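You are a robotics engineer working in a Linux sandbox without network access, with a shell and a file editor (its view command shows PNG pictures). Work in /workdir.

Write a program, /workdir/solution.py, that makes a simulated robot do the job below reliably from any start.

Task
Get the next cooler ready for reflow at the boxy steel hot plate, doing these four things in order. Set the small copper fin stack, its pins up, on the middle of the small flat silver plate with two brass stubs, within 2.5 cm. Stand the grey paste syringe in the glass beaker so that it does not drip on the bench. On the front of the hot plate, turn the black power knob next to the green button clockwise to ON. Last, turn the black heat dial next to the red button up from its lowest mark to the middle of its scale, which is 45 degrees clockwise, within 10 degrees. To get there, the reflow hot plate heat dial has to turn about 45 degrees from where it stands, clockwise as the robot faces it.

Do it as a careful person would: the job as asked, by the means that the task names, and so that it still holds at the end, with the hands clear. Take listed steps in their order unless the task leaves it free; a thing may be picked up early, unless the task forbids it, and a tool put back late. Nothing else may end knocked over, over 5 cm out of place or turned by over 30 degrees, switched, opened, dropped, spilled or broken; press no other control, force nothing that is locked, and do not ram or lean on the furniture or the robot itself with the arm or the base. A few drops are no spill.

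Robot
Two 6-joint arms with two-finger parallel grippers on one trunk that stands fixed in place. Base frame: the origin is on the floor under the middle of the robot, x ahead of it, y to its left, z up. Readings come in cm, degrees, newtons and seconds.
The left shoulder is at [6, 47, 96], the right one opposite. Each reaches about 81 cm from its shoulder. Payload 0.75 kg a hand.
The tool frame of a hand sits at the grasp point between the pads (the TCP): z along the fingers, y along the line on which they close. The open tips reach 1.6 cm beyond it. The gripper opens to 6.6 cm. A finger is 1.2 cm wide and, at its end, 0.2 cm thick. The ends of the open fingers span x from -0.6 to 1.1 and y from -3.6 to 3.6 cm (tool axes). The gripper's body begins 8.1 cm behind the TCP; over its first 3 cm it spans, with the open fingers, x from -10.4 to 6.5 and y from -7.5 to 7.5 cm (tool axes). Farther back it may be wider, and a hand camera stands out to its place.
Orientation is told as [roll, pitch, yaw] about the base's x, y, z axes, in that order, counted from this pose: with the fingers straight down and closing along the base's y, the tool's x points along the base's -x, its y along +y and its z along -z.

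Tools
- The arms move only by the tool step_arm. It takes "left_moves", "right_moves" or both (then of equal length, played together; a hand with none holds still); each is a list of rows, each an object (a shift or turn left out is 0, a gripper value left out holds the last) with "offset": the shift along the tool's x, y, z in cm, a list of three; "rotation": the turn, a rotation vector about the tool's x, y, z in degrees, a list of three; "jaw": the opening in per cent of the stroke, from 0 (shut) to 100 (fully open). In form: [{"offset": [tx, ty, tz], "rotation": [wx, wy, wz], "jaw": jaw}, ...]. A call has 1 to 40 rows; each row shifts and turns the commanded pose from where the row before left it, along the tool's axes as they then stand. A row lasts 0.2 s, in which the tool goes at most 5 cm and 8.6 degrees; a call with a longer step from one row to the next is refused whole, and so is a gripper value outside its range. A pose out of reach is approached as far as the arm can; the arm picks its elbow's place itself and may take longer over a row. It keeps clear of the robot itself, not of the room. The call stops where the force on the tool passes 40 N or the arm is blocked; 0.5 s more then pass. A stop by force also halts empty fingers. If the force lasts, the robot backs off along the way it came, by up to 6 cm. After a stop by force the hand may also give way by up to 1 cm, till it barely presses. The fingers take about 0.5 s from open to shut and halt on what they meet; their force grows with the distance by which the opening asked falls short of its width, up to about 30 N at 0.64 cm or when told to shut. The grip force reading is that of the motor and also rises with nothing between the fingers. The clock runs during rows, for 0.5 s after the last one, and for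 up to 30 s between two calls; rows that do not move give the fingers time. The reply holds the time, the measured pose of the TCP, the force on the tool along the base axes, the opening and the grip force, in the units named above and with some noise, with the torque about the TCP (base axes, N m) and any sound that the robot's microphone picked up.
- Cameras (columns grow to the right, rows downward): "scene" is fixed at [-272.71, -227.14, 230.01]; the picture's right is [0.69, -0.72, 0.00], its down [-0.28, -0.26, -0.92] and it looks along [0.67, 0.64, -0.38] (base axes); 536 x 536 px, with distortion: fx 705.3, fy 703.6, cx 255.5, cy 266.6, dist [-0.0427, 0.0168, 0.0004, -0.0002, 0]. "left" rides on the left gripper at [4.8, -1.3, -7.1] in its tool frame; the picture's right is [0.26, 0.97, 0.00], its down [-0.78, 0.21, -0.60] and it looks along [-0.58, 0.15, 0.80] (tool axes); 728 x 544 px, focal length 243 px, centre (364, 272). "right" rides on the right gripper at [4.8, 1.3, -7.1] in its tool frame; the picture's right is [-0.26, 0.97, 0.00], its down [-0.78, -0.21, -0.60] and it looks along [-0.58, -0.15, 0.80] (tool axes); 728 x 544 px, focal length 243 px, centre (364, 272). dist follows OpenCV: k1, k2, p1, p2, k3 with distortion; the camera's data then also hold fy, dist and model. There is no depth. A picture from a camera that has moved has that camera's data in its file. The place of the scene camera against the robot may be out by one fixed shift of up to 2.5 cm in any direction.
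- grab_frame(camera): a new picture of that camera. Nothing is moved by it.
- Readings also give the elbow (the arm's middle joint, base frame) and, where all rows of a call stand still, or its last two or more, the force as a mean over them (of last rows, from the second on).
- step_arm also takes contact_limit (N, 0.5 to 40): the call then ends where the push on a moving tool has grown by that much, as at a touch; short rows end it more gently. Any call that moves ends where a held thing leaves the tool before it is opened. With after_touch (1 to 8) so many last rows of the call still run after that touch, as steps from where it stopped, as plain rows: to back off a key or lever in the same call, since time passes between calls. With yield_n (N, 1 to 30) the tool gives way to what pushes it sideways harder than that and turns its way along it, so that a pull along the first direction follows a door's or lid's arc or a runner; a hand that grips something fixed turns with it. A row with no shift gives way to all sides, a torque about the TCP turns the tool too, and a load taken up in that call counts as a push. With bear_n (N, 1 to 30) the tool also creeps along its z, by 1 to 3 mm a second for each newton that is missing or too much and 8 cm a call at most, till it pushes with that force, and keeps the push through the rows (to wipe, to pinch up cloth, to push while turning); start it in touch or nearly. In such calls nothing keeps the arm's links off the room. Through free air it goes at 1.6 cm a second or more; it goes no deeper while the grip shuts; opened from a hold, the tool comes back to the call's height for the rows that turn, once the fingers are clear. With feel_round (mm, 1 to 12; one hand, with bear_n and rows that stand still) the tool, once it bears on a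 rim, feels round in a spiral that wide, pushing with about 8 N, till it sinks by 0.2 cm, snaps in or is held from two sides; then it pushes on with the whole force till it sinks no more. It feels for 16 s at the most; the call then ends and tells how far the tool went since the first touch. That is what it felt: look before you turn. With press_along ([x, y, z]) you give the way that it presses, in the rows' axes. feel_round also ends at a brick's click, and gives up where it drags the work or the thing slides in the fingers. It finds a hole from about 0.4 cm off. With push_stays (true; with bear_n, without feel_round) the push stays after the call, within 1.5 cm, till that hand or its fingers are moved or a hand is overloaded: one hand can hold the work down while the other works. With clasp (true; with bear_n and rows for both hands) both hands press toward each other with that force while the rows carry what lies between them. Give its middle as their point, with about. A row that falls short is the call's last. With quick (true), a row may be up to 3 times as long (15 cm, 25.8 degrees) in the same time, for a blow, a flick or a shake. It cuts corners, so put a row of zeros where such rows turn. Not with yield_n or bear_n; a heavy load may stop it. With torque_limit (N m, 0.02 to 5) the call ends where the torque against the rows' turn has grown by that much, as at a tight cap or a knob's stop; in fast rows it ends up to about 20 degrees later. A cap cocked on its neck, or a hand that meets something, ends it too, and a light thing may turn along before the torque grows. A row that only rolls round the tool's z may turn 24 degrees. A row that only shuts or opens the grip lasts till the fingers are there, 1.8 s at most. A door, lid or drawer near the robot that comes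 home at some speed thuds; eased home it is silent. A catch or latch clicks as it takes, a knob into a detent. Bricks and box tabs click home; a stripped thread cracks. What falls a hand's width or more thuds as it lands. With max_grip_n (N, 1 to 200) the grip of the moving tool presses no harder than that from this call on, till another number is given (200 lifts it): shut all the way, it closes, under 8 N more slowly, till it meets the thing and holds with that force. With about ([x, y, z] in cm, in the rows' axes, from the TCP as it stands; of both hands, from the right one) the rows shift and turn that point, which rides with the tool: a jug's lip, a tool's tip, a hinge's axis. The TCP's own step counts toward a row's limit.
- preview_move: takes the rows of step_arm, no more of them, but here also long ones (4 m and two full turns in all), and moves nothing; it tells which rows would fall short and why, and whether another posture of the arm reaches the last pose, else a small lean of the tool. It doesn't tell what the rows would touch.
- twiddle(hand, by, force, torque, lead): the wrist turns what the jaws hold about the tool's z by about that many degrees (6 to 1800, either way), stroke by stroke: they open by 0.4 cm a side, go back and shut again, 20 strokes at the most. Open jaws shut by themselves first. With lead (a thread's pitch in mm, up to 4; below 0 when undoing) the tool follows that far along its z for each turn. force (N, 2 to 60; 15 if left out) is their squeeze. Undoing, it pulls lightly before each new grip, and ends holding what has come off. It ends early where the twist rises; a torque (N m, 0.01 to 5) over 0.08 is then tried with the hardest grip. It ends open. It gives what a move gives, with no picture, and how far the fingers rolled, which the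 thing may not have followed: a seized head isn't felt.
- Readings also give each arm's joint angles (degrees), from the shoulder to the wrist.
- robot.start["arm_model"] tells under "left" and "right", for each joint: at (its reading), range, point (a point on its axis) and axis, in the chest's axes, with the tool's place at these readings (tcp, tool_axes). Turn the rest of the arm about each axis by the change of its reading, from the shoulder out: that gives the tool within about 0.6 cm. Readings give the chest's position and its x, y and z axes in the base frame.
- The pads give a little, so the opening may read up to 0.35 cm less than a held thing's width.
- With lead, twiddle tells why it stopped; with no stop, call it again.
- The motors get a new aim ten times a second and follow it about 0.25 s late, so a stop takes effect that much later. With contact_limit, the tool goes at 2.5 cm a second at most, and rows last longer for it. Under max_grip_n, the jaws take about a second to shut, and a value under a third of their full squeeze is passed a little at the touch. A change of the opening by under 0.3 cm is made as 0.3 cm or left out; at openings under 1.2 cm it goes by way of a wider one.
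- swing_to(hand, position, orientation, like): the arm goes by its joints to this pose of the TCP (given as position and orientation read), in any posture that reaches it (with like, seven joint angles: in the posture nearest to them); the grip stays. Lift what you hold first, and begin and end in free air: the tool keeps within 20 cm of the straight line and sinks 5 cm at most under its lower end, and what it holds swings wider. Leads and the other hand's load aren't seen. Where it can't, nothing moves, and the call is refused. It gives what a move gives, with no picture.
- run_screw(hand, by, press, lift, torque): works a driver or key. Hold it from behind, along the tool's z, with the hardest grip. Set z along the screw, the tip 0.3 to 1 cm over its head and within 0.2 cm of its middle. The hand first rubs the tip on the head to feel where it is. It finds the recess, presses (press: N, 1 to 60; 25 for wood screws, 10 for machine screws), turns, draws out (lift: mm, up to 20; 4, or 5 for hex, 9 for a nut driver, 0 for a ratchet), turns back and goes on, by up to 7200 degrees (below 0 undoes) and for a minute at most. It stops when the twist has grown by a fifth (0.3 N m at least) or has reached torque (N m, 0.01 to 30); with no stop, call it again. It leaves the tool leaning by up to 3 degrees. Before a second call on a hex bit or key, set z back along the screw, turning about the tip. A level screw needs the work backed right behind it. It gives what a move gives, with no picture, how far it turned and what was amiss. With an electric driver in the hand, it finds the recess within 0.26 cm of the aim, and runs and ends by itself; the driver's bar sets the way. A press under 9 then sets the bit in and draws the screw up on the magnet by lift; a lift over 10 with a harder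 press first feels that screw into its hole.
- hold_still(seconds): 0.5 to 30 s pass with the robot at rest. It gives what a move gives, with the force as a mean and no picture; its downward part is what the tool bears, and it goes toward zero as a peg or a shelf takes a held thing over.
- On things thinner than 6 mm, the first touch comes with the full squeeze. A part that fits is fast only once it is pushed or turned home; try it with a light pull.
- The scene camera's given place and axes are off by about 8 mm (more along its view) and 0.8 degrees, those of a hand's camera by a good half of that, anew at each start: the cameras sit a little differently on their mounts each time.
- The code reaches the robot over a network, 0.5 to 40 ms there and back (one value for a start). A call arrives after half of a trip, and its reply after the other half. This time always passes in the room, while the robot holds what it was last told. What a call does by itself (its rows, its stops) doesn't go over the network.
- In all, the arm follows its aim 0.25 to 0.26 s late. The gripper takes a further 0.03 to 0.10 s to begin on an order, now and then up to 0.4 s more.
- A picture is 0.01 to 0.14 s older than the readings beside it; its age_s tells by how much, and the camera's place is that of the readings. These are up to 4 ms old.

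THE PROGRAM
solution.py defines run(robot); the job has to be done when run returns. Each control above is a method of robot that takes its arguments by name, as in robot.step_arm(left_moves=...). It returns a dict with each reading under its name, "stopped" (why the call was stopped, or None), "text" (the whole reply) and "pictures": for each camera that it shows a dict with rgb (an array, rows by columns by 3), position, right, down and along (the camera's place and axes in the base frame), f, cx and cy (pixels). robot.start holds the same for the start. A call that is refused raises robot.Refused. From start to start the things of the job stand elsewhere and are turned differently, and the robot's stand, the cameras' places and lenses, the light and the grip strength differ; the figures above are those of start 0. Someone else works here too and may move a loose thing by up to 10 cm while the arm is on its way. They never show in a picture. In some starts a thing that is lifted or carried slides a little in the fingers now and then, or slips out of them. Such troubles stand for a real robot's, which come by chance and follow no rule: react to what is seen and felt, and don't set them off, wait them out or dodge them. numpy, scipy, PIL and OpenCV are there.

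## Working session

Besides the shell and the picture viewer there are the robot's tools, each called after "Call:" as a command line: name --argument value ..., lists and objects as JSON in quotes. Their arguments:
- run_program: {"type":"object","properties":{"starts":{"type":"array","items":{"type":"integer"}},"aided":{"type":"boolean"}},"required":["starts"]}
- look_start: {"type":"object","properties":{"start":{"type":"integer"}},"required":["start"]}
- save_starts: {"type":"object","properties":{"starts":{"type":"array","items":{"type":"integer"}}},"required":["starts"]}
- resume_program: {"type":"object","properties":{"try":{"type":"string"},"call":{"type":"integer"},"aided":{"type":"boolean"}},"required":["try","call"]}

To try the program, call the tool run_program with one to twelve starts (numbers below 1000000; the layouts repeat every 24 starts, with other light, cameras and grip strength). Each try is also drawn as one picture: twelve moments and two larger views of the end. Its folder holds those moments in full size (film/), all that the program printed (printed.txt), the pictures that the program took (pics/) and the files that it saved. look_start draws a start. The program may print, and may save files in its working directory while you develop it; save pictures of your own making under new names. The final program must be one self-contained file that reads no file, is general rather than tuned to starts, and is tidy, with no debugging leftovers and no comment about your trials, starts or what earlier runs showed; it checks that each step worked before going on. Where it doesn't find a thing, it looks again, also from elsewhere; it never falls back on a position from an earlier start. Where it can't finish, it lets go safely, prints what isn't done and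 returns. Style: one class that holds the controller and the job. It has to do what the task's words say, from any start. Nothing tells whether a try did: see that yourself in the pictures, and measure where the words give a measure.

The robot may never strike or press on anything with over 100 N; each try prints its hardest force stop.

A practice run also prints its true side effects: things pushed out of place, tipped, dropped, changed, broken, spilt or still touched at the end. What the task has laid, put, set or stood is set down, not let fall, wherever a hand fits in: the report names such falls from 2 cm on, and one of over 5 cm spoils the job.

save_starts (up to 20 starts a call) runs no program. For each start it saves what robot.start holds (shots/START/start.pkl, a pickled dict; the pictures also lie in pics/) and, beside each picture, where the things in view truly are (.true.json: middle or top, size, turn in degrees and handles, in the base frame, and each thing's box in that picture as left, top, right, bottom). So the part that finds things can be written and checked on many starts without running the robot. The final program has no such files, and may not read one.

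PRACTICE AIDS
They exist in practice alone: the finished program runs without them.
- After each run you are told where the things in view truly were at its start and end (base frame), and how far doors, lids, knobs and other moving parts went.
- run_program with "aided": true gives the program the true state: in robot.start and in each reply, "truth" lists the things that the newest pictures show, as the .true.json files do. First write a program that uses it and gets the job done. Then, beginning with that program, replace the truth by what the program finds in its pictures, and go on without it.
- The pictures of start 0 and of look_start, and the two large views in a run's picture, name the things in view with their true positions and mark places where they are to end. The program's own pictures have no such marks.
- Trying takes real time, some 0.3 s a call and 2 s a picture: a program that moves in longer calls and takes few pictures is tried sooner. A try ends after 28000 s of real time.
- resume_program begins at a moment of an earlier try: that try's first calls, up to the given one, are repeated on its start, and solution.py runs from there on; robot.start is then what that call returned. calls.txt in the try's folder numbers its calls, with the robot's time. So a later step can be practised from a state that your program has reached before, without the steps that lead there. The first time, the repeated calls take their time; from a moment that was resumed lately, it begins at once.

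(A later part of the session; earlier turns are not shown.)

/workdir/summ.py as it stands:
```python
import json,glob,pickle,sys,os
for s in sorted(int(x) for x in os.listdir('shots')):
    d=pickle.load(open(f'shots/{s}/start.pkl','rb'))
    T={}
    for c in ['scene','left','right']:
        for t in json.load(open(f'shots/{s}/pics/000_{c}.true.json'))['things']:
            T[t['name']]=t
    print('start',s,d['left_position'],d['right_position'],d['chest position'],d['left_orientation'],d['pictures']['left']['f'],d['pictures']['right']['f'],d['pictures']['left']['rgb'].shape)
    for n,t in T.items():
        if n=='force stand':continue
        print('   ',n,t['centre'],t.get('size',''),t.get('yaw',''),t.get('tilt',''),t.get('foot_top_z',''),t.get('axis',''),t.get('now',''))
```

```bash
cd /workdir; python summ.py | awk '/^start 12/{p=1} p' | grep -v button
```

```text
start 12 [30.0, 47.03, 115.87] [27.27, -22.71, 115.79] [-0.01, 0.01, 96.01] [0.0, 0.2, -0.1] 243.1 243.1 (544, 728, 3)
    pasted fin stack [49.8, -21.8, 86.1] [8.0, 6.0, 2.3] -80.0 0 [85.0, 87.3]  
    dull cold plate [51.4, 4.6, 85.7] [11.8, 7.0, 1.4] -27.0 0 [85.0, 86.4]  
    paste syringe [34.8, -10.9, 85.9] [10.6, 1.8, 1.8] 63.0 0 [85.0, 86.8]  
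    glass beaker [31.6, -35.5, 89.7] [7.5, 7.1, 9.5] -174.0 0 [85.0, 94.5]  
    reflow hot plate power switch [56.8, 4.8, 89.8]     [1.0, 0.0, 0.0] 0.0
    reflow hot plate heat dial [56.8, -15.8, 91.0]     [1.0, 0.0, 0.0] 0.0
    new filter cartridge [45.0, 52.0, 87.0] [16.0, 12.0, 4.0] -87.0 0 [85.0, 89.0]  
    fume extractor filter door [63.2, 49.5, 100.6]     [0.0, 0.0, -1.0] 0.0
    contact thermometer [42.5, -38.2, 86.2] [21.0, 4.0, 2.4] 70.0 0 [85.0, 87.4]  
    fume extractor power switch [62.8, 56.0, 91.0]     [1.0, 0.0, 0.0] 0.0
start 13 [27.52, 9.32, 115.2] [27.36, -9.64, 113.03] [0.0, 0.01, 96.0] [0.6, 0.3, 0.0] 243.1 243.1 (544, 728, 3)
    pasted fin stack [50.3, 0.3, 86.1] [8.0, 6.0, 2.3] 153.0 0 [85.0, 87.3]  
    dull cold plate [41.0, 17.5, 85.7] [11.8, 7.0, 1.4] -104.0 0 [85.0, 86.4]  
    paste syringe [39.0, 3.3, 85.9] [10.6, 1.8, 1.8] -85.0 0 [85.0, 86.8]  
    glass beaker [42.3, -14.5, 89.7] [7.5, 7.1, 9.5] -104.0 0 [85.0, 94.5]  
    reflow hot plate power switch [56.8, 4.8, 89.8]     [1.0, 0.0, 0.0] 0.0
    reflow hot plate heat dial [56.8, -15.8, 91.0]     [1.0, 0.0, 0.0] 0.0
    contact thermometer [42.5, -31.8, 86.2] [21.0, 4.0, 2.4] 70.0 0 [85.0, 87.4]  
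start 14 [27.29, 9.79, 113.14] [24.4, -66.57, 112.59] [-0.0, 0.01, 96.0] [0.5, 0.3, -0.1] 243.1 243.1 (544, 728, 3)
    pasted fin stack [51.8, -12.9, 86.1] [8.0, 6.0, 2.3] -69.0 0 [85.0, 87.3]  
    dull cold plate [40.1, 13.7, 85.7] [11.8, 7.0, 1.4] -130.0 0 [85.0, 86.4]  
    paste syringe [36.5, -1.1, 85.9] [10.6, 1.8, 1.8] -57.0 0 [85.0, 86.8]  
    glass beaker [35.3, -15.7, 89.7] [7.5, 7.1, 9.5] -156.0 0 [85.0, 94.5]  
    reflow hot plate power switch [56.8, 4.8, 89.8]     [1.0, 0.0, 0.0] 0.0
    contact thermometer [42.5, -33.5, 86.2] [21.0, 4.0, 2.4] 70.0 0 [85.0, 87.4]  
start 15 [27.97, 7.91, 113.09] [30.24, -18.52, 113.23] [-0.01, 0.0, 96.0] [0.6, 0.3, -0.1] 243.1 243.1 (544, 728, 3)
    pasted fin stack [60.9, -6.4, 86.1] [8.0, 6.0, 2.3] 145.0 0 [85.0, 87.3]  
    dull cold plate [52.9, 5.9, 85.7] [11.8, 7.0, 1.4] 17.0 0 [85.0, 86.4]  
    paste syringe [63.8, -20.2, 85.9] [10.6, 1.8, 1.8] -106.0 0 [85.0, 86.8]  
    glass beaker [44.7, -23.5, 89.7] [7.5, 7.1, 9.5] -68.0 0 [85.0, 94.5]  
    reflow hot plate power switch [66.8, -5.2, 89.8]     [1.0, 0.0, 0.0] 0.0
    reflow hot plate heat dial [66.8, -25.8, 91.0]     [1.0, 0.0, 0.0] 0.0
start 16 [26.44, 11.97, 113.11] [26.6, -11.53, 113.13] [0.02, -0.01, 96.01] [0.7, 0.4, 0.0] 243.1 243.1 (544, 728, 3)
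    pasted fin stack [48.9, -1.7, 86.1] [8.0, 6.0, 2.3] 134.0 0 [85.0, 87.3]  
    dull cold plate [42.8, 12.0, 85.7] [11.8, 7.0, 1.4] -147.0 0 [85.0, 86.4]  
    paste syringe [33.3, -6.0, 85.9] [10.6, 1.8, 1.8] -174.0 0 [85.0, 86.8]  
    glass beaker [33.6, -19.5, 89.7] [7.5, 7.1, 9.5] 112.0 0 [85.0, 94.5]  
    reflow hot plate power switch [56.8, 4.8, 89.8]     [1.0, 0.0, 0.0] 0.0
    reflow hot plate heat dial [56.8, -15.8, 91.0]     [1.0, 0.0, 0.0] 0.0
    contact thermometer [46.8, -28.6, 86.2] [21.0, 4.0, 2.4] 70.0 0 [85.0, 87.4]  
start 17 [30.04, 47.05, 115.83] [29.03, -20.32, 113.27] [0.02, 0.0, 96.01] [0.0, 0.4, 0.0] 243.1 243.1 (544, 728, 3)
    pasted fin stack [54.5, -17.6, 86.1] [8.0, 6.0, 2.3] 162.0 0 [85.0, 87.3]  
    dull cold plate [46.9, 8.5, 85.7] [11.8, 7.0, 1.4] 173.0 0 [85.0, 86.4]  
    paste syringe [36.4, -18.6, 85.9] [10.6, 1.8, 1.8] 49.0 0 [85.0, 86.8]  
    glass beaker [40.0, -30.8, 89.7] [7.5, 7.1, 9.5] 90.0 0 [85.0, 94.5]  
    reflow hot plate power switch [61.8, -0.2, 89.8]     [1.0, 0.0, 0.0] 0.0
    reflow hot plate heat dial [61.8, -20.8, 91.0]     [1.0, 0.0, 0.0] 0.0
    new filter cartridge [50.0, 47.0, 87.0] [16.0, 12.0, 4.0] -87.0 0 [85.0, 89.0]  
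    fume extractor filter door [68.2, 44.5, 100.6]     [0.0, 0.0, -1.0] 0.0
    contact thermometer [47.5, -43.2, 86.2] [21.0, 4.0, 2.4] 70.0 0 [85.0, 87.4]  
start 18 [27.67, 8.79, 113.01] [30.32, -18.3, 113.19] [0.01, 0.01, 95.99] [0.7, 0.3, 0.0] 243.1 243.1 (544, 728, 3)
    pasted fin stack [54.2, 1.7, 86.1] [8.0, 6.0, 2.3] -69.0 0 [85.0, 87.3]  
    dull cold plate [39.1, 8.9, 85.7] [11.8, 7.0, 1.4] 19.0 0 [85.0, 86.4]  
    paste syringe [43.7, -5.6, 85.9] [10.6, 1.8, 1.8] 139.0 0 [85.0, 86.8]  
    glass beaker [34.1, -25.6, 89.7] [7.5, 7.1, 9.5] 103.0 0 [85.0, 94.5]  
    reflow hot plate power switch [56.8, 4.8, 89.8]     [1.0, 0.0, 0.0] 0.0
    reflow hot plate heat dial [56.8, -15.8, 91.0]     [1.0, 0.0, 0.0] 0.0
    contact thermometer [50.1, -28.6, 86.2] [21.0, 4.0, 2.4] 70.0 0 [85.0, 87.4]  
start 19 [27.25, 9.98, 113.07] [26.3, -12.24, 113.15] [-0.01, -0.01, 95.99] [0.7, 0.4, 0.1] 243.1 243.1 (544, 728, 3)
    pasted fin stack [57.3, -6.3, 86.1] [8.0, 6.0, 2.3] 71.0 0 [85.0, 87.3]  
    dull cold plate [46.6, 11.1, 85.7] [11.8, 7.0, 1.4] -77.0 0 [85.0, 86.4]  
    paste syringe [45.5, -7.6, 85.9] [10.6, 1.8, 1.8] -147.0 0 [85.0, 86.8]  
    glass beaker [42.0, -21.8, 89.7] [7.5, 7.1, 9.5] 156.0 0 [85.0, 94.5]  
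    reflow hot plate power switch [61.8, 4.8, 89.8]     [1.0, 0.0, 0.0] 0.0
    reflow hot plate heat dial [61.8, -15.8, 91.0]     [1.0, 0.0, 0.0] 0.0
    contact thermometer [55.9, -28.6, 86.2] [21.0, 4.0, 2.4] 70.0 0 [85.0, 87.4]  
start 20 [31.38, 16.65, 113.2] [25.84, -13.19, 113.15] [-0.01, -0.02, 95.99] [0.4, 0.3, -0.1] 243.1 243.1 (544, 728, 3)
    pasted fin stack [55.8, -3.5, 86.1] [8.0, 6.0, 2.3] 108.0 0 [85.0, 87.3]  
    dull cold plate [53.4, 12.0, 85.7] [11.8, 7.0, 1.4] 129.0 0 [85.0, 86.4]  
    paste syringe [41.4, 4.5, 85.9] [10.6, 1.8, 1.8] -47.0 0 [85.0, 86.8]  
    glass beaker [42.0, -13.7, 89.7] [7.5, 7.1, 9.5] 81.0 0 [85.0, 94.5]  
    reflow hot plate power switch [61.8, 9.8, 89.8]     [1.0, 0.0, 0.0] 0.0
    reflow hot plate heat dial [61.8, -10.8, 91.0]     [1.0, 0.0, 0.0] 0.0
    contact thermometer [47.5, -33.7, 86.2] [21.0, 4.0, 2.4] 70.0 0 [85.0, 87.4]  
start 21 [28.4, 6.12, 113.04] [28.45, -21.17, 115.35] [-0.01, 0.0, 96.01] [0.7, 0.3, -0.1] 243.1 243.1 (544, 728, 3)
    pasted fin stack [57.2, -7.8, 86.1] [8.0, 6.0, 2.3] 151.0 0 [85.0, 87.3]  
    dull cold plate [46.2, 10.1, 85.7] [11.8, 7.0, 1.4] 151.0 0 [85.0, 86.4]  
    paste syringe [38.5, -16.6, 85.9] [10.6, 1.8, 1.8] 144.0 0 [85.0, 86.8]  
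    glass beaker [52.2, -22.1, 89.7] [7.5, 7.1, 9.5] -168.0 0 [85.0, 94.5]  
    reflow hot plate power switch [61.8, -0.2, 89.8]     [1.0, 0.0, 0.0] 0.0
    reflow hot plate heat dial [61.8, -20.8, 91.0]     [1.0, 0.0, 0.0] 0.0
    contact thermometer [47.5, -40.1, 86.2] [21.0, 4.0, 2.4] 70.0 0 [85.0, 87.4]  
start 22 [30.36, 18.32, 113.19] [30.04, -47.05, 115.78] [-0.02, -0.02, 96.01] [0.4, 0.5, -0.1] 243.1 243.1 (544, 728, 3)
    pasted fin stack [55.8, 14.8, 86.1] [8.0, 6.0, 2.3] 174.0 0 [85.0, 87.3]  
    dull cold plate [47.5, 28.7, 85.7] [11.8, 7.0, 1.4] 74.0 0 [85.0, 86.4]  
    paste syringe [38.6, 11.2, 85.9] [10.6, 1.8, 1.8] 84.0 0 [85.0, 86.8]  
    glass beaker [37.4, -11.9, 89.7] [7.5, 7.1, 9.5] -171.0 0 [85.0, 94.5]  
    reflow hot plate power switch [61.8, 19.8, 89.8]     [1.0, 0.0, 0.0] 0.0
    reflow hot plate heat dial [61.8, -0.8, 91.0]     [1.0, 0.0, 0.0] 0.0
start 23 [26.76, 11.3, 113.09] [27.16, -10.16, 113.1] [0.0, 0.0, 96.0] [0.6, 0.3, 0.0] 243.1 243.1 (544, 728, 3)
    pasted fin stack [50.1, -5.8, 86.1] [8.0, 6.0, 2.3] 43.0 0 [85.0, 87.3]  
    dull cold plate [55.1, 17.3, 85.7] [11.8, 7.0, 1.4] -27.0 0 [85.0, 86.4]  
    paste syringe [36.8, -2.9, 85.9] [10.6, 1.8, 1.8] 36.0 0 [85.0, 86.8]  
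    glass beaker [40.0, -17.6, 89.7] [7.5, 7.1, 9.5] 90.0 0 [85.0, 94.5]  
    reflow hot plate power switch [61.8, 9.8, 89.8]     [1.0, 0.0, 0.0] 0.0
    reflow hot plate heat dial [61.8, -10.8, 91.0]     [1.0, 0.0, 0.0] 0.0
    contact thermometer [47.5, -30.0, 86.2] [21.0, 4.0, 2.4] 70.0 0 [85.0, 87.4]  
```

```bash
cd /workdir; cat > solution.py <<'E'
import numpy as np, pickle, os, sys, time
from scipy.spatial.transform import Rotation as Rot
R0=np.diag([-1.,1,-1])
def R_of(rpy): return Rot.from_euler('xyz',rpy,degrees=True).as_matrix()@R0
class X:
    def __init__(s,robot):
        s.r=robot; s.last=robot.start; s.log=[]
        s.cmd={h:(np.array(s.last[h+'_position'],float),R_of(s.last[h+'_orientation'])) for h in('left','right')}
    def go(s,h,p,rpy,jaw=None,**kw):
        p0,Ra=s.cmd[h]; p=np.array(p,float); Rb=R_of(rpy)
        rv=Rot.from_matrix(Ra.T@Rb).as_rotvec()
        n=int(max(np.linalg.norm(p-p0)/3,np.degrees(np.linalg.norm(rv))/7,1))+1
        rows=[];R=Ra
        for i in range(n):
            row={'offset':(R.T@(p-p0)/n).tolist(),'rotation':np.degrees(rv/n).tolist()}
            if jaw is not None: row['jaw']=jaw
            rows.append(row); R=R@Rot.from_rotvec(rv/n).as_matrix()
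        rows+=[{},{}]
        s.last=s.r.step_arm(**{h+'_moves':rows},**kw); s.cmd[h]=(p,Rb)
        print('go',h,p,rpy,'->',s.last[h+'_position'],s.last[h+'_orientation'],s.last[h+'_ft_force'],s.last[h+'_joint angles'],s.last['stopped'],list(s.last['pictures']))
        return s.last
    def pic(s,h):
        t=time.time()
        r=s.r.grab_frame(camera=h); s.log.append((s.last,r)); print('pic',time.time()-t); return r
def run(robot):
    print(os.getcwd(),os.path.exists('/workdir/summ.py'),[m for m in dir(robot) if not m.startswith('_')])
    x=X(robot)
    r=x.go('left',[30,35,115],[0,0,0]); print(r['text']); print(r.keys())
    r=x.pic('left'); print(r['text']); print(r.keys())
    x.go('right',[40,-15,110],[0,0,0]); x.pic('right')
    x.go('right',[40,-15,110],[0,0,0],jaw=50); x.pic('right')
    x.go('right',[40,-15,110],[0,0,0],jaw=0); x.pic('right')
    x.go('right',[50,-15,105],[0,0,0],jaw=100); x.pic('right')
    x.go('right',[50,-8,92],[0,0,0]); x.pic('right')
    x.go('right',[58,-14,94],[0,-10,0]); x.pic('right')
    x.go('right',[58,-5,94],[0,-30,0]); x.pic('right')
    x.go('right',[63,-5,92],[0,-40,0]); x.pic('right')
    x.go('right',[58,-10,104],[0,-40,0]); x.pic('right')
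    x.go('right',[60,-25,102],[0,-30,0]); x.pic('right')
    x.go('right',[63,-25,94],[0,-30,0]); x.pic('right')
    x.go('right',[58,-25,106],[0,0,0]); x.pic('right')
    x.go('right',[45,-28,102],[0,0,0]); x.pic('right')
    x.go('right',[45,-28,112],[0,30,0]); x.pic('right')
    x.go('left',[58,9,97],[0,0,0]); x.pic('left')
    x.go('left',[58,9,107],[0,20,0]); x.pic('left')
    pickle.dump(x.log,open('log.pkl','wb'))
E
```

```text
(no output)
```

Call:
run_program --starts '[0]' --aided true

```text
start 0: the program ran to its end; ended at 32 s after 34 calls; force stops 0; side effects: none; picture: runs/003_start0/film.png
truly, at the start (base frame, cm): pasted fin stack middle [64.3, -15.5, 86.1], turned -70.0 degrees; dull cold plate middle [60.7, 8.8, 85.7], turned 129.0 degrees; paste syringe middle [50.8, -8.1, 85.9], turned -162.0 degrees; glass beaker middle [45.6, -28.1, 89.7], turned 90.0 degrees; force stand middle [-138.1, -27.8, 97.5], turned -90.0 degrees; reflow hot plate power switch middle [66.8, -5.2, 89.8], turned to 0.0 degrees (shut 0.0, open 90.0); reflow hot plate heat dial middle [66.8, -25.8, 91.0], turned to 0.0 degrees (shut 0.0, open 90.0)
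truly, at the end (base frame, cm): pasted fin stack middle [64.3, -15.5, 86.1], turned -70.0 degrees; dull cold plate middle [60.7, 8.8, 85.7], turned 129.0 degrees; paste syringe middle [50.8, -8.1, 85.9], turned -162.0 degrees; glass beaker middle [51.6, -23.5, 89.7], turned 91.0 degrees; force stand middle [-138.1, -27.8, 97.5], turned -90.0 degrees; reflow hot plate power switch middle [66.8, -5.2, 89.8], turned to 0.0 degrees (shut 0.0, open 90.0); reflow hot plate heat dial middle [66.8, -25.8, 91.0], turned to 0.0 degrees (shut 0.0, open 90.0); new filter cartridge middle [55.0, 42.0, 87.0], turned -87.0 degrees; contact thermometer middle [60.9, -38.6, 86.2], turned 70.0 degrees; reflow hot plate stop button middle [67.3, -18.4, 89.8], slid to -0.0 (shut 0.0, open 0.4); fume extractor filter door middle [73.2, 39.5, 100.6], turned to 0.0 degrees (shut 0.0, open 110.0); fume extractor power switch middle [72.8, 46.0, 91.0], turned to 0.0 degrees (shut 0.0, open 90.0); fume extractor fan middle [88.0, 40.0, 108.3], turned to 0.0 degrees (shut 0.0, open 360.0)
truly, parts that move: reflow hot plate power switch turns from 0 (shut) to 90 (open) degrees: 0 at the start, 0 to 0 on the way, 0 at the end; reflow hot plate heat dial turns from 0 (shut) to 90 (open) degrees: 0 at the start, 0 to 0 on the way, 0 at the end; reflow hot plate start button slides from 0 (shut) to 4 (open) mm: -0 at the start, -0 to -0 on the way, -0 at the end; reflow hot plate stop button slides from 0 (shut) to 4 (open) mm: -0 at the start, -0 to -0 on the way, -0 at the end; soldering bench solder drawer slides from 0 (shut) to 384 (open) mm: 0 at the start, 0 to 0 on the way, 0 at the end; fume extractor filter door turns from 0 (shut) to 110 (open) degrees: 0 at the start, 0 to 0 on the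 way, 0 at the end; fume extractor power switch turns from 0 (shut) to 90 (open) degrees: 0 at the start, 0 to 0 on the way, 0 at the end; fume extractor fan turns from 0 (shut) to 360 (open) degrees: 0 at the start, 0 to 0 on the way, 0 at the end
 [-16.5, -14.6, -12.6] [43.3, 24.8, 0.0, 46.9, 0.0, 108.3, 43.1] None []
pic 0.5290758609771729
go right [ 40. -15. 110.] [0, 0, 0] -> [39.84, -15.11, 110.19] [0.0, -0.1, 0.1] [-8.2, -7.7, -3.2] [43.3, 24.8, 0.0, 46.8, 0.0, 108.3, 43.1] None []
pic 0.5320758819580078
go right [ 50. -15. 105.] [0, 0, 0] -> [47.4, -14.87, 106.58] [0.4, -0.5, 0.0] [-10.3, -6.5, -3.1] [37.8, 45.0, 0.0, 18.1, 0.0, 116.3, 37.8] None []
pic 0.5904569625854492
go right [50. -8. 92.] [0, 0, 0] -> [47.21, -8.22, 93.51] [-0.3, 0.2, 0.0] [-21.9, -22.4, -4.1] [43.3, 50.3, 0.0, 34.2, 0.0, 95.9, 43.2] None []
pic 0.8376791477203369
go right [ 58. -14.  94.] [0, -10, 0] -> [54.89, -13.93, 93.97] [-0.7, -8.4, 0.0] [-10.3, -6.3, -4.7] [35.9, 50.5, 0.0, 33.2, -5.5, 89.8, 35.6] None []
pic 0.6185445785522461
go right [58. -5. 94.] [0, -30, 0] -> [55.26, -5.08, 95.35] [-0.1, -29.6, 0.0] [-13.1, -14.2, -0.2] [46.8, 54.4, 0.0, 27.7, -21.7, 77.7, 47.7] None []
pic 0.6333420276641846
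go right [63. -5. 92.] [0, -40, 0] -> [60.07, -5.05, 93.24] [0.0, -39.3, 0.0] [-2.9, -2.1, 3.2] [45.4, 61.2, 0.0, 22.1, -28.8, 69.4, 49.0] None []
pic 0.723750114440918
go right [ 58. -10. 104.] [0, -40, 0] -> [55.67, -9.71, 103.2] [-1.2, -38.6, 0.4] [21.9, 21.7, 5.2] [45.3, 37.7, 0.0, 47.2, -29.1, 69.3, 49.4] None []
pic 0.5948305130004883
go right [ 60. -25. 102.] [0, -30, 0] -> [57.38, -24.61, 101.52] [-0.5, -28.3, 0.2] [11.3, 6.3, -2.3] [28.3, 24.0, 0.0, 69.7, -15.1, 62.0, 32.4] None []
pic 0.6070165634155273
go right [ 63. -25.  94.] [0, -30, 0] -> [60.21, -24.88, 95.81] [0.7, -30.0, -0.2] [2.5, 1.8, 6.0] [26.4, 29.6, 0.0, 72.0, -15.7, 51.9, 33.1] None []
pic 0.7443277835845947
go right [ 58. -25. 106.] [0, 0, 0] -> [56.12, -24.78, 105.61] [0.7, -5.9, -0.1] [2.5, 1.5, 3.9] [24.5, 47.1, 0.0, 16.4, -1.9, 110.9, 23.8] None []
pic 0.5532312393188477
go right [ 45. -28. 102.] [0, 0, 0] -> [43.67, -28.19, 99.0] [-0.1, -3.7, 0.0] [18.7, 7.9, 3.5] [27.4, 10.8, 0.0, 89.6, -1.9, 76.4, 27.8] None []
pic 0.5956094264984131
go right [ 45. -28. 112.] [0, 30, 0] -> [42.53, -27.98, 109.22] [0.5, 22.5, 0.2] [-21.8, -8.4, -12.1] [23.1, 27.3, 0.0, 47.8, 11.1, 125.2, 27.8] None []
pic 0.8020265102386475
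go left [58.  9. 97.] [0, 0, 0] -> [51.1, 15.61, 101.73] [-0.6, 0.0, 0.0] [-10.0, 7.2, -0.7] [34.7, 51.8, 0.0, 14.9, 0.5, 113.0, 34.9] None []
pic 0.6314105987548828
go left [ 58.   9. 107.] [0, 20, 0] -> [51.08, 15.63, 101.67] [-0.5, 0.2, 0.0] [1.1, -0.8, 2.7] [34.7, 52.6, 0.0, 13.5, 0.5, 113.8, 34.9] None []
pic 0.5420529842376709
```

```bash
cd /workdir; ls -R runs/003_start0 | head -80; cat runs/003_start0/printed.txt | head -70; cat runs/003_start0/calls.txt | cut -c1-300 | head -20
```

```text
runs/003_start0:
calls.txt
film
film.png
log.pkl
pics
printed.txt
solution.py

runs/003_start0/film:
00_0s.png
01_5s.png
02_5s.png
03_12s.png
04_12s.png
05_17s.png
06_17s.png
07_23s.png
08_23s.png
09_28s.png
10_28s.png
11_32s.png

runs/003_start0/pics:
000_left.json
000_left.png
000_right.json
000_right.png
000_scene.json
000_scene.png
002_left.json
002_left.png
005_right.json
005_right.png
007_right.json
007_right.png
009_right.json
009_right.png
011_right.json
011_right.png
014_right.json
014_right.png
016_right.json
016_right.png
018_right.json
018_right.png
021_right.json
021_right.png
023_right.json
023_right.png
025_right.json
025_right.png
028_right.json
028_right.png
030_right.json
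030_right.png
032_right.json
032_right.png
035_right.json
035_right.png
037_left.json
037_left.png
039_left.json
039_left.png
/workdir/runs/003_start0 True ['Refused', 'start']
go left [ 30.  35. 115.] [0, 0, 0] -> [30.21, 35.08, 114.77] [-0.4, 0.3, 0.2] [12.0, -6.3, 9.2] [25.9, -14.6, 0.0, 88.8, 0.5, 106.0, 26.2] None []
clock: 3.0
left_position: [30.21, 35.08, 114.77]
left_orientation: [-0.4, 0.3, 0.2]
left_ft_force: [12.0, -6.3, 9.2]
left_mean force: [11.6, -6.38, 8.69]
left_torque: [0.0, -0.27, 0.05]
left_grip_width: 6.59
left_finger_force: 0.0
left_joint angles: [25.9, -14.6, 0.0, 88.8, 0.5, 106.0, 26.2]
left_elbow: [4.4, 47.81, 126.52]
right_position: [27.6, -22.25, 113.25]
right_orientation: [-0.4, 0.3, 0.1]
right_ft_force: [1.5, 1.7, 1.3]
right_mean force: [1.11, 0.83, 1.15]
right_torque: [-0.08, 0.18, 0.0]
right_grip_width: 6.59
right_finger_force: 0.1
right_joint angles: [48.9, -4.1, 0.0, 80.8, 0.0, 103.8, 48.8]
right_elbow: [8.51, -44.1, 126.3]
left joints allow a turn about the tool's z of: [200.0, -150.0]
chest position: [0.01, -0.01, 96.0]
chest axes: [[1.0, 0.0, 0.0], [0.0, 1.0, 0.0], [0.0, 0.0, 1.0]]
dict_keys(['stopped', 'text', 'clock', 'left_position', 'left_orientation', 'left_ft_force', 'left_mean force', 'left_torque', 'left_grip_width', 'left_finger_force', 'left_joint angles', 'left_elbow', 'right_position', 'right_orientation', 'right_ft_force', 'right_mean force', 'right_torque', 'right_grip_width', 'right_finger_force', 'right_joint angles', 'right_elbow', "left joints allow a turn about the tool's z of", 'chest position', 'chest axes', 'truth', 'pictures'])
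pic 0.9836893081665039
taken
dict_keys(['stopped', 'text', 'taken', 'truth', 'pictures'])
go right [ 40. -15. 110.] [0, 0, 0] -> [39.8, -15.12, 110.17] [0.0, 0.0, 0.1] [-18.8, -17.0, -14.7] [43.3, 24.8, 0.0, 47.0, 0.0, 108.3, 43.1] None []
pic 0.837214469909668
go right [ 40. -15. 110.] [0, 0, 0] -> [39.82, -15.12, 110.19] [0.0, -0.1, 0.1] [-16.5, -14.6, -12.6] [43.3, 24.8, 0.0, 46.9, 0.0, 108.3, 43.1] None []
pic 0.5290758609771729
go right [ 40. -15. 110.] [0, 0, 0] -> [39.84, -15.11, 110.19] [0.0, -0.1, 0.1] [-8.2, -7.7, -3.2] [43.3, 24.8, 0.0, 46.8, 0.0, 108.3, 43.1] None []
pic 0.5320758819580078
go right [ 50. -15. 105.] [0, 0, 0] -> [47.4, -14.87, 106.58] [0.4, -0.5, 0.0] [-10.3, -6.5, -3.1] [37.8, 45.0, 0.0, 18.1, 0.0, 116.3, 37.8] None []
pic 0.5904569625854492
go right [50. -8. 92.] [0, 0, 0] -> [47.21, -8.22, 93.51] [-0.3, 0.2, 0.0] [-21.9, -22.4, -4.1] [43.3, 50.3, 0.0, 34.2, 0.0, 95.9, 43.2] None []
pic 0.8376791477203369
go right [ 58. -14.  94.] [0, -10, 0] -> [54.89, -13.93, 93.97] [-0.7, -8.4, 0.0] [-10.3, -6.3, -4.7] [35.9, 50.5, 0.0, 33.2, -5.5, 89.8, 35.6] None []
pic 0.6185445785522461
go right [58. -5. 94.] [0, -30, 0] -> [55.26, -5.08, 95.35] [-0.1, -29.6, 0.0] [-13.1, -14.2, -0.2] [46.8, 54.4, 0.0, 27.7, -21.7, 77.7, 47.7] None []
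pic 0.6333420276641846
go right [63. -5. 92.] [0, -40, 0] -> [60.07, -5.05, 93.24] [0.0, -39.3, 0.0] [-2.9, -2.1, 3.2] [45.4, 61.2, 0.0, 22.1, -28.8, 69.4, 49.0] None []
pic 0.723750114440918
go right [ 58. -10. 104.] [0, -40, 0] -> [55.67, -9.71, 103.2] [-1.2, -38.6, 0.4] [21.9, 21.7, 5.2] [45.3, 37.7, 0.0, 47.2, -29.1, 69.3, 49.4] None []
pic 0.5948305130004883
go right [ 60. -25. 102.] [0, -30, 0] -> [57.38, -24.61, 101.52] [-0.5, -28.3, 0.2] [11.3, 6.3, -2.3] [28.3, 24.0, 0.0, 69.7, -15.1, 62.0, 32.4] None []
pic 0.6070165634155273
go right [ 63. -25.  94.] [0, -30, 0] -> [60.21, -24.88, 95.81] [0.7, -30.0, -0.2] [2.5, 1.8, 6.0] [26.4, 29.6, 0.0, 72.0, -15.7, 51.9, 33.1] None []
pic 0.7443277835845947
go right [ 58. -25. 106.] [0, 0, 0] -> [56.12, -24.78, 105.61] [0.7, -5.9, -0.1] [2.5, 1.5, 3.9] [24.5, 47.1, 0.0, 16.4, -1.9, 110.9, 23.8] None []
pic 0.5532312393188477
go right [ 45. -28. 102.] [0, 0, 0] -> [43.67, -28.19, 99.0] [-0.1, -3.7, 0.0] [18.7, 7.9, 3.5] [27.4, 10.8, 0.0, 89.6, -1.9, 76.4, 27.8] None []
pic 0.5956094264984131
go right [ 45. -28. 112.] [0, 30, 0] -> [42.53, -27.98, 109.22] [0.5, 22.5, 0.2] [-21.8, -8.4, -12.1] [23.1, 27.3, 0.0, 47.8, 11.1, 125.2, 27.8] None []
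pic 0.8020265102386475
go left [58.  9. 97.] [0, 0, 0] -> [51.1, 15.61, 101.73] [-0.6, 0.0, 0.0] [-10.0, 7.2, -0.7] [34.7, 51.8, 0.0, 14.9, 0.5, 113.0, 34.9] None []
pic 0.6314105987548828
go left [ 58.   9. 107.] [0, 20, 0] -> [51.08, 15.63, 101.67] [-0.5, 0.2, 0.0] [1.1, -0.8, 2.7] [34.7, 52.6, 0.0, 13.5, 0.5, 113.8, 34.9] None []
pic 0.5420529842376709
1 3.0 s step_arm
2 3.1 s grab_frame
3 5.0 s step_arm
4 5.1 s grab_frame
5 6.7 s step_arm
6 6.7 s grab_frame
7 8.3 s step_arm
8 8.3 s grab_frame
9 9.7 s step_arm
10 9.7 s grab_frame
11 11.7 s step_arm
12 11.7 s grab_frame
13 13.5 s step_arm
14 13.6 s grab_frame
15 15.3 s step_arm
16 15.4 s grab_frame
17 16.7 s step_arm
18 16.8 s grab_frame
19 18.7 s step_arm
20 18.8 s grab_frame
```

View /workdir/runs/003_start0/film.png

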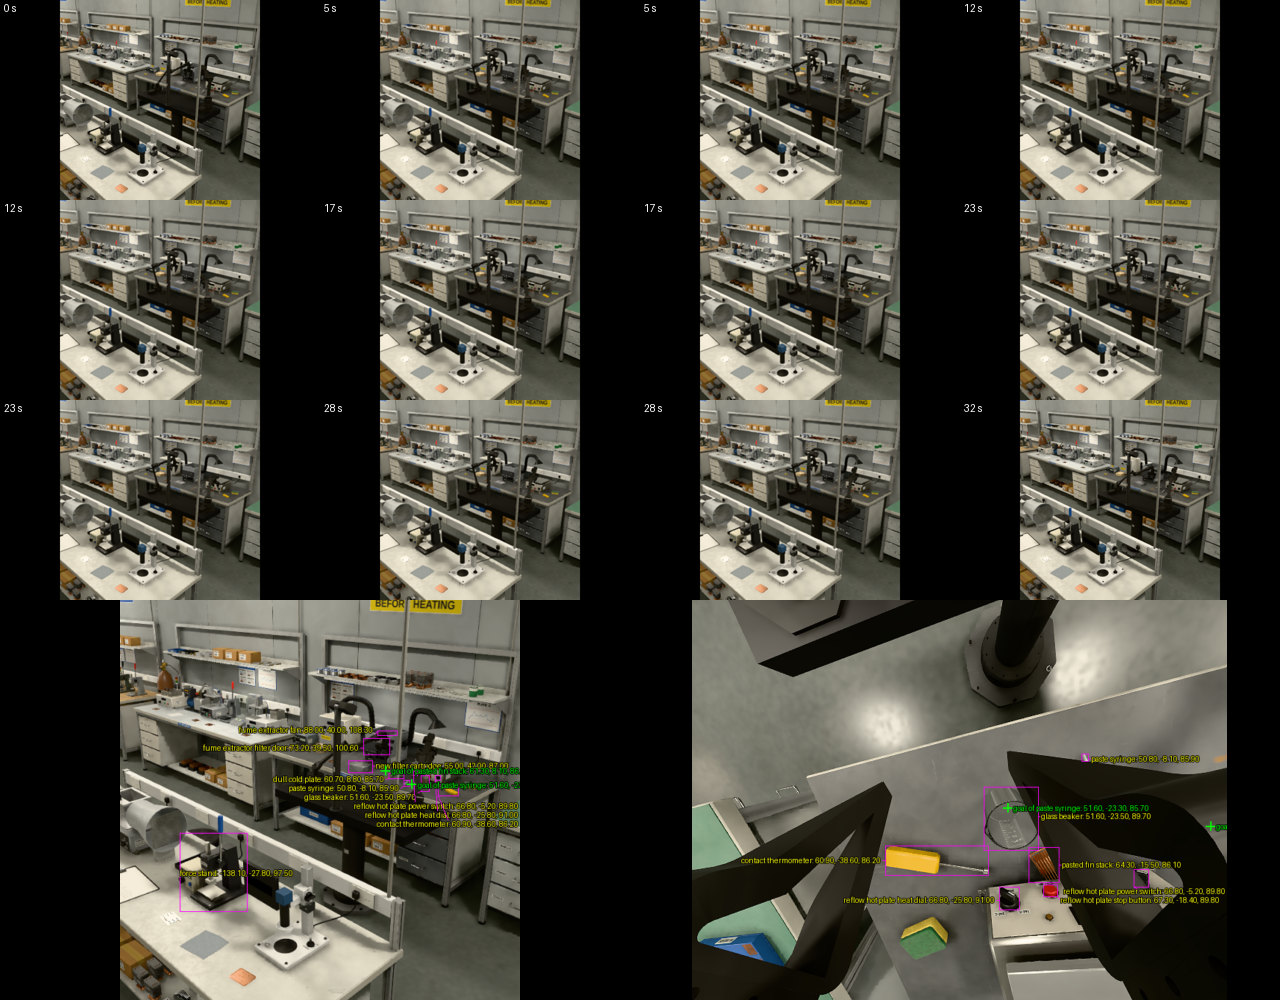

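```bash
cd /workdir; cat > sheet.py <<'E'
import sys,cv2,numpy as np,glob,os
def sheet(files,out,cols=2,scale=1.0):
    ims=[]
    for f in files:
        im=cv2.imread(f)
        if 'scene' not in f and 'film' not in f: im=cv2.rotate(im,cv2.ROTATE_180)
        im=cv2.resize(im,(int(728*scale),int(544*scale)),interpolation=cv2.INTER_AREA)
        cv2.putText(im,os.path.basename(f)[:-4],(5,20),0,0.6,(0,255,255),2); ims.append(im)
    while len(ims)%cols: ims.append(ims[0]*0)
    cv2.imwrite(out,np.vstack([np.hstack(ims[i:i+cols]) for i in range(0,len(ims),cols)]))
if __name__=='__main__':
    run=sys.argv[1]; out=sys.argv[2]; cols=int(sys.argv[3]); sc=float(sys.argv[4])
    fs=[]
    for a in sys.argv[5:]: fs+=sorted(glob.glob(f'runs/{run}*/pics/{a}*.png'))
    sheet(fs,out,cols,sc)
E
python - <<'E'
import pickle
L=pickle.load(open('/workdir/runs/003_start0/log.pkl','rb'))
for a,b in L:
    print(a['clock'],a['right_position'],[ (t['name'],t['centre']) for t in b['truth'] if 'beaker' in t['name']] if isinstance(b['truth'],list) else b['truth'])
print(L[5][1]['truth'])
E
python sheet.py 003 tmp/a.png 2 1 005 007 009 014 016 018;python sheet.py 003 tmp/b.png 2 1 021 023 025 028 032 037
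```

```text
3.0 [27.6, -22.25, 113.25] [('glass beaker', [45.6, -28.1, 89.7])]
5.0 [39.8, -15.12, 110.17] [('glass beaker', [45.6, -28.1, 89.7])]
6.7 [39.82, -15.12, 110.19] [('glass beaker', [45.6, -28.1, 89.7])]
8.3 [39.84, -15.11, 110.19] [('glass beaker', [45.6, -28.1, 89.7])]
9.7 [47.4, -14.87, 106.58] [('glass beaker', [45.6, -28.1, 89.7])]
11.7 [47.21, -8.22, 93.51] [('glass beaker', [45.6, -28.1, 89.7])]
13.5 [54.89, -13.93, 93.97] [('glass beaker', [45.6, -28.1, 89.7])]
15.3 [55.26, -5.08, 95.35] [('glass beaker', [45.6, -28.1, 89.7])]
16.7 [60.07, -5.05, 93.24] [('glass beaker', [45.6, -28.1, 89.7])]
18.7 [55.67, -9.71, 103.2] [('glass beaker', [45.6, -28.1, 89.7])]
20.9 [57.38, -24.61, 101.52] [('glass beaker', [45.6, -28.1, 89.7])]
22.6 [60.21, -24.88, 95.81] [('glass beaker', [45.6, -28.1, 89.7])]
24.3 [56.12, -24.78, 105.61] [('glass beaker', [45.6, -28.1, 89.7])]
26.4 [43.67, -28.19, 99.0] [('glass beaker', [51.6, -23.5, 89.7])]
28.1 [42.53, -27.98, 109.22] [('glass beaker', [51.6, -23.5, 89.7])]
31.2 [42.58, -27.98, 109.27] [('glass beaker', [51.6, -23.5, 89.7])]
32.0 [42.56, -27.99, 109.29] [('glass beaker', [51.6, -23.5, 89.7])]
[{'name': 'pasted fin stack', 'centre': [64.3, -15.5, 86.1], 'size': [8.0, 6.0, 2.3], 'yaw': -70.0, 'tilt': 0, 'foot_top_z': [85.0, 87.3]}, {'name': 'dull cold plate', 'centre': [60.7, 8.8, 85.7], 'size': [11.8, 7.0, 1.4], 'yaw': 129.0, 'tilt': 0, 'foot_top_z': [85.0, 86.4]}, {'name': 'paste syringe', 'centre': [50.8, -8.1, 85.9], 'size': [10.6, 1.8, 1.8], 'yaw': -162.0, 'tilt': 0, 'foot_top_z': [85.0, 86.8]}, {'name': 'glass beaker', 'centre': [45.6, -28.1, 89.7], 'size': [7.5, 7.1, 9.5], 'yaw': 90.0, 'tilt': 0, 'foot_top_z': [85.0, 94.5]}, {'name': 'force stand', 'centre': [-138.1, -27.8, 97.5], 'size': [31.5, 37.7, 25.0], 'yaw':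 -90.0, 'tilt': 0, 'foot_top_z': [85.0, 110.0]}, {'name': 'reflow hot plate power switch', 'centre': [66.8, -5.2, 89.8], 'handles': [[66.0, -5.2, 89.8]], 'moves': 'turns', 'axis': [1.0, 0.0, 0.0], 'pivot': [67.9, -5.2, 89.8], 'now': 0.0, 'shut_open': [0.0, 90.0]}, {'name': 'reflow hot plate heat dial', 'centre': [66.8, -25.8, 91.0], 'handles': [[66.0, -25.8, 91.0]], 'moves': 'turns', 'axis': [1.0, 0.0, 0.0], 'pivot': [67.9, -25.8, 91.0], 'now': 0.0, 'shut_open': [0.0, 90.0]}, {'name': 'reflow hot plate start button', 'centre': [67.3, -12.8, 89.8], 'handles': [[66.9, -12.8, 89.8]], 'moves': 'slides', 'axis': [1.0, 0.0, 0.0], 'now': -0.0, 'shut_open': [0.0, 0.4]}, {'name': 'reflow hot plate stop button', 'centre': [67.3, -18.4, 89.8], 'handles': [[66.9, -18.4, 89.8]], 'moves': 'slides', 'axis': [1.0, 0.0, 0.0], 'now': -0.0, 'shut_open': [0.0, 0.4]}, {'name': 'contact thermometer', 'centre': [60.9, -38.6, 86.2], 'size': [21.0, 4.0, 2.4], 'yaw': 70.0, 'tilt': 0, 'foot_top_z': [85.0, 87.4]}, {'name': 'new filter cartridge', 'centre': [55.0, 42.0, 87.0], 'size': [16.0, 12.0, 4.0], 'yaw': -87.0, 'tilt': 0, 'foot_top_z': [85.0, 89.0]}, {'name': 'soldering bench solder drawer', 'centre': [58.7, -32.4, 63.8], 'handles': [[37.6, -32.4, 66.2]], 'moves': 'slides', 'axis': [-1.0, 0.0, 0.0], 'now': 0.0, 'shut_open': [0.0, 38.4]}]
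```

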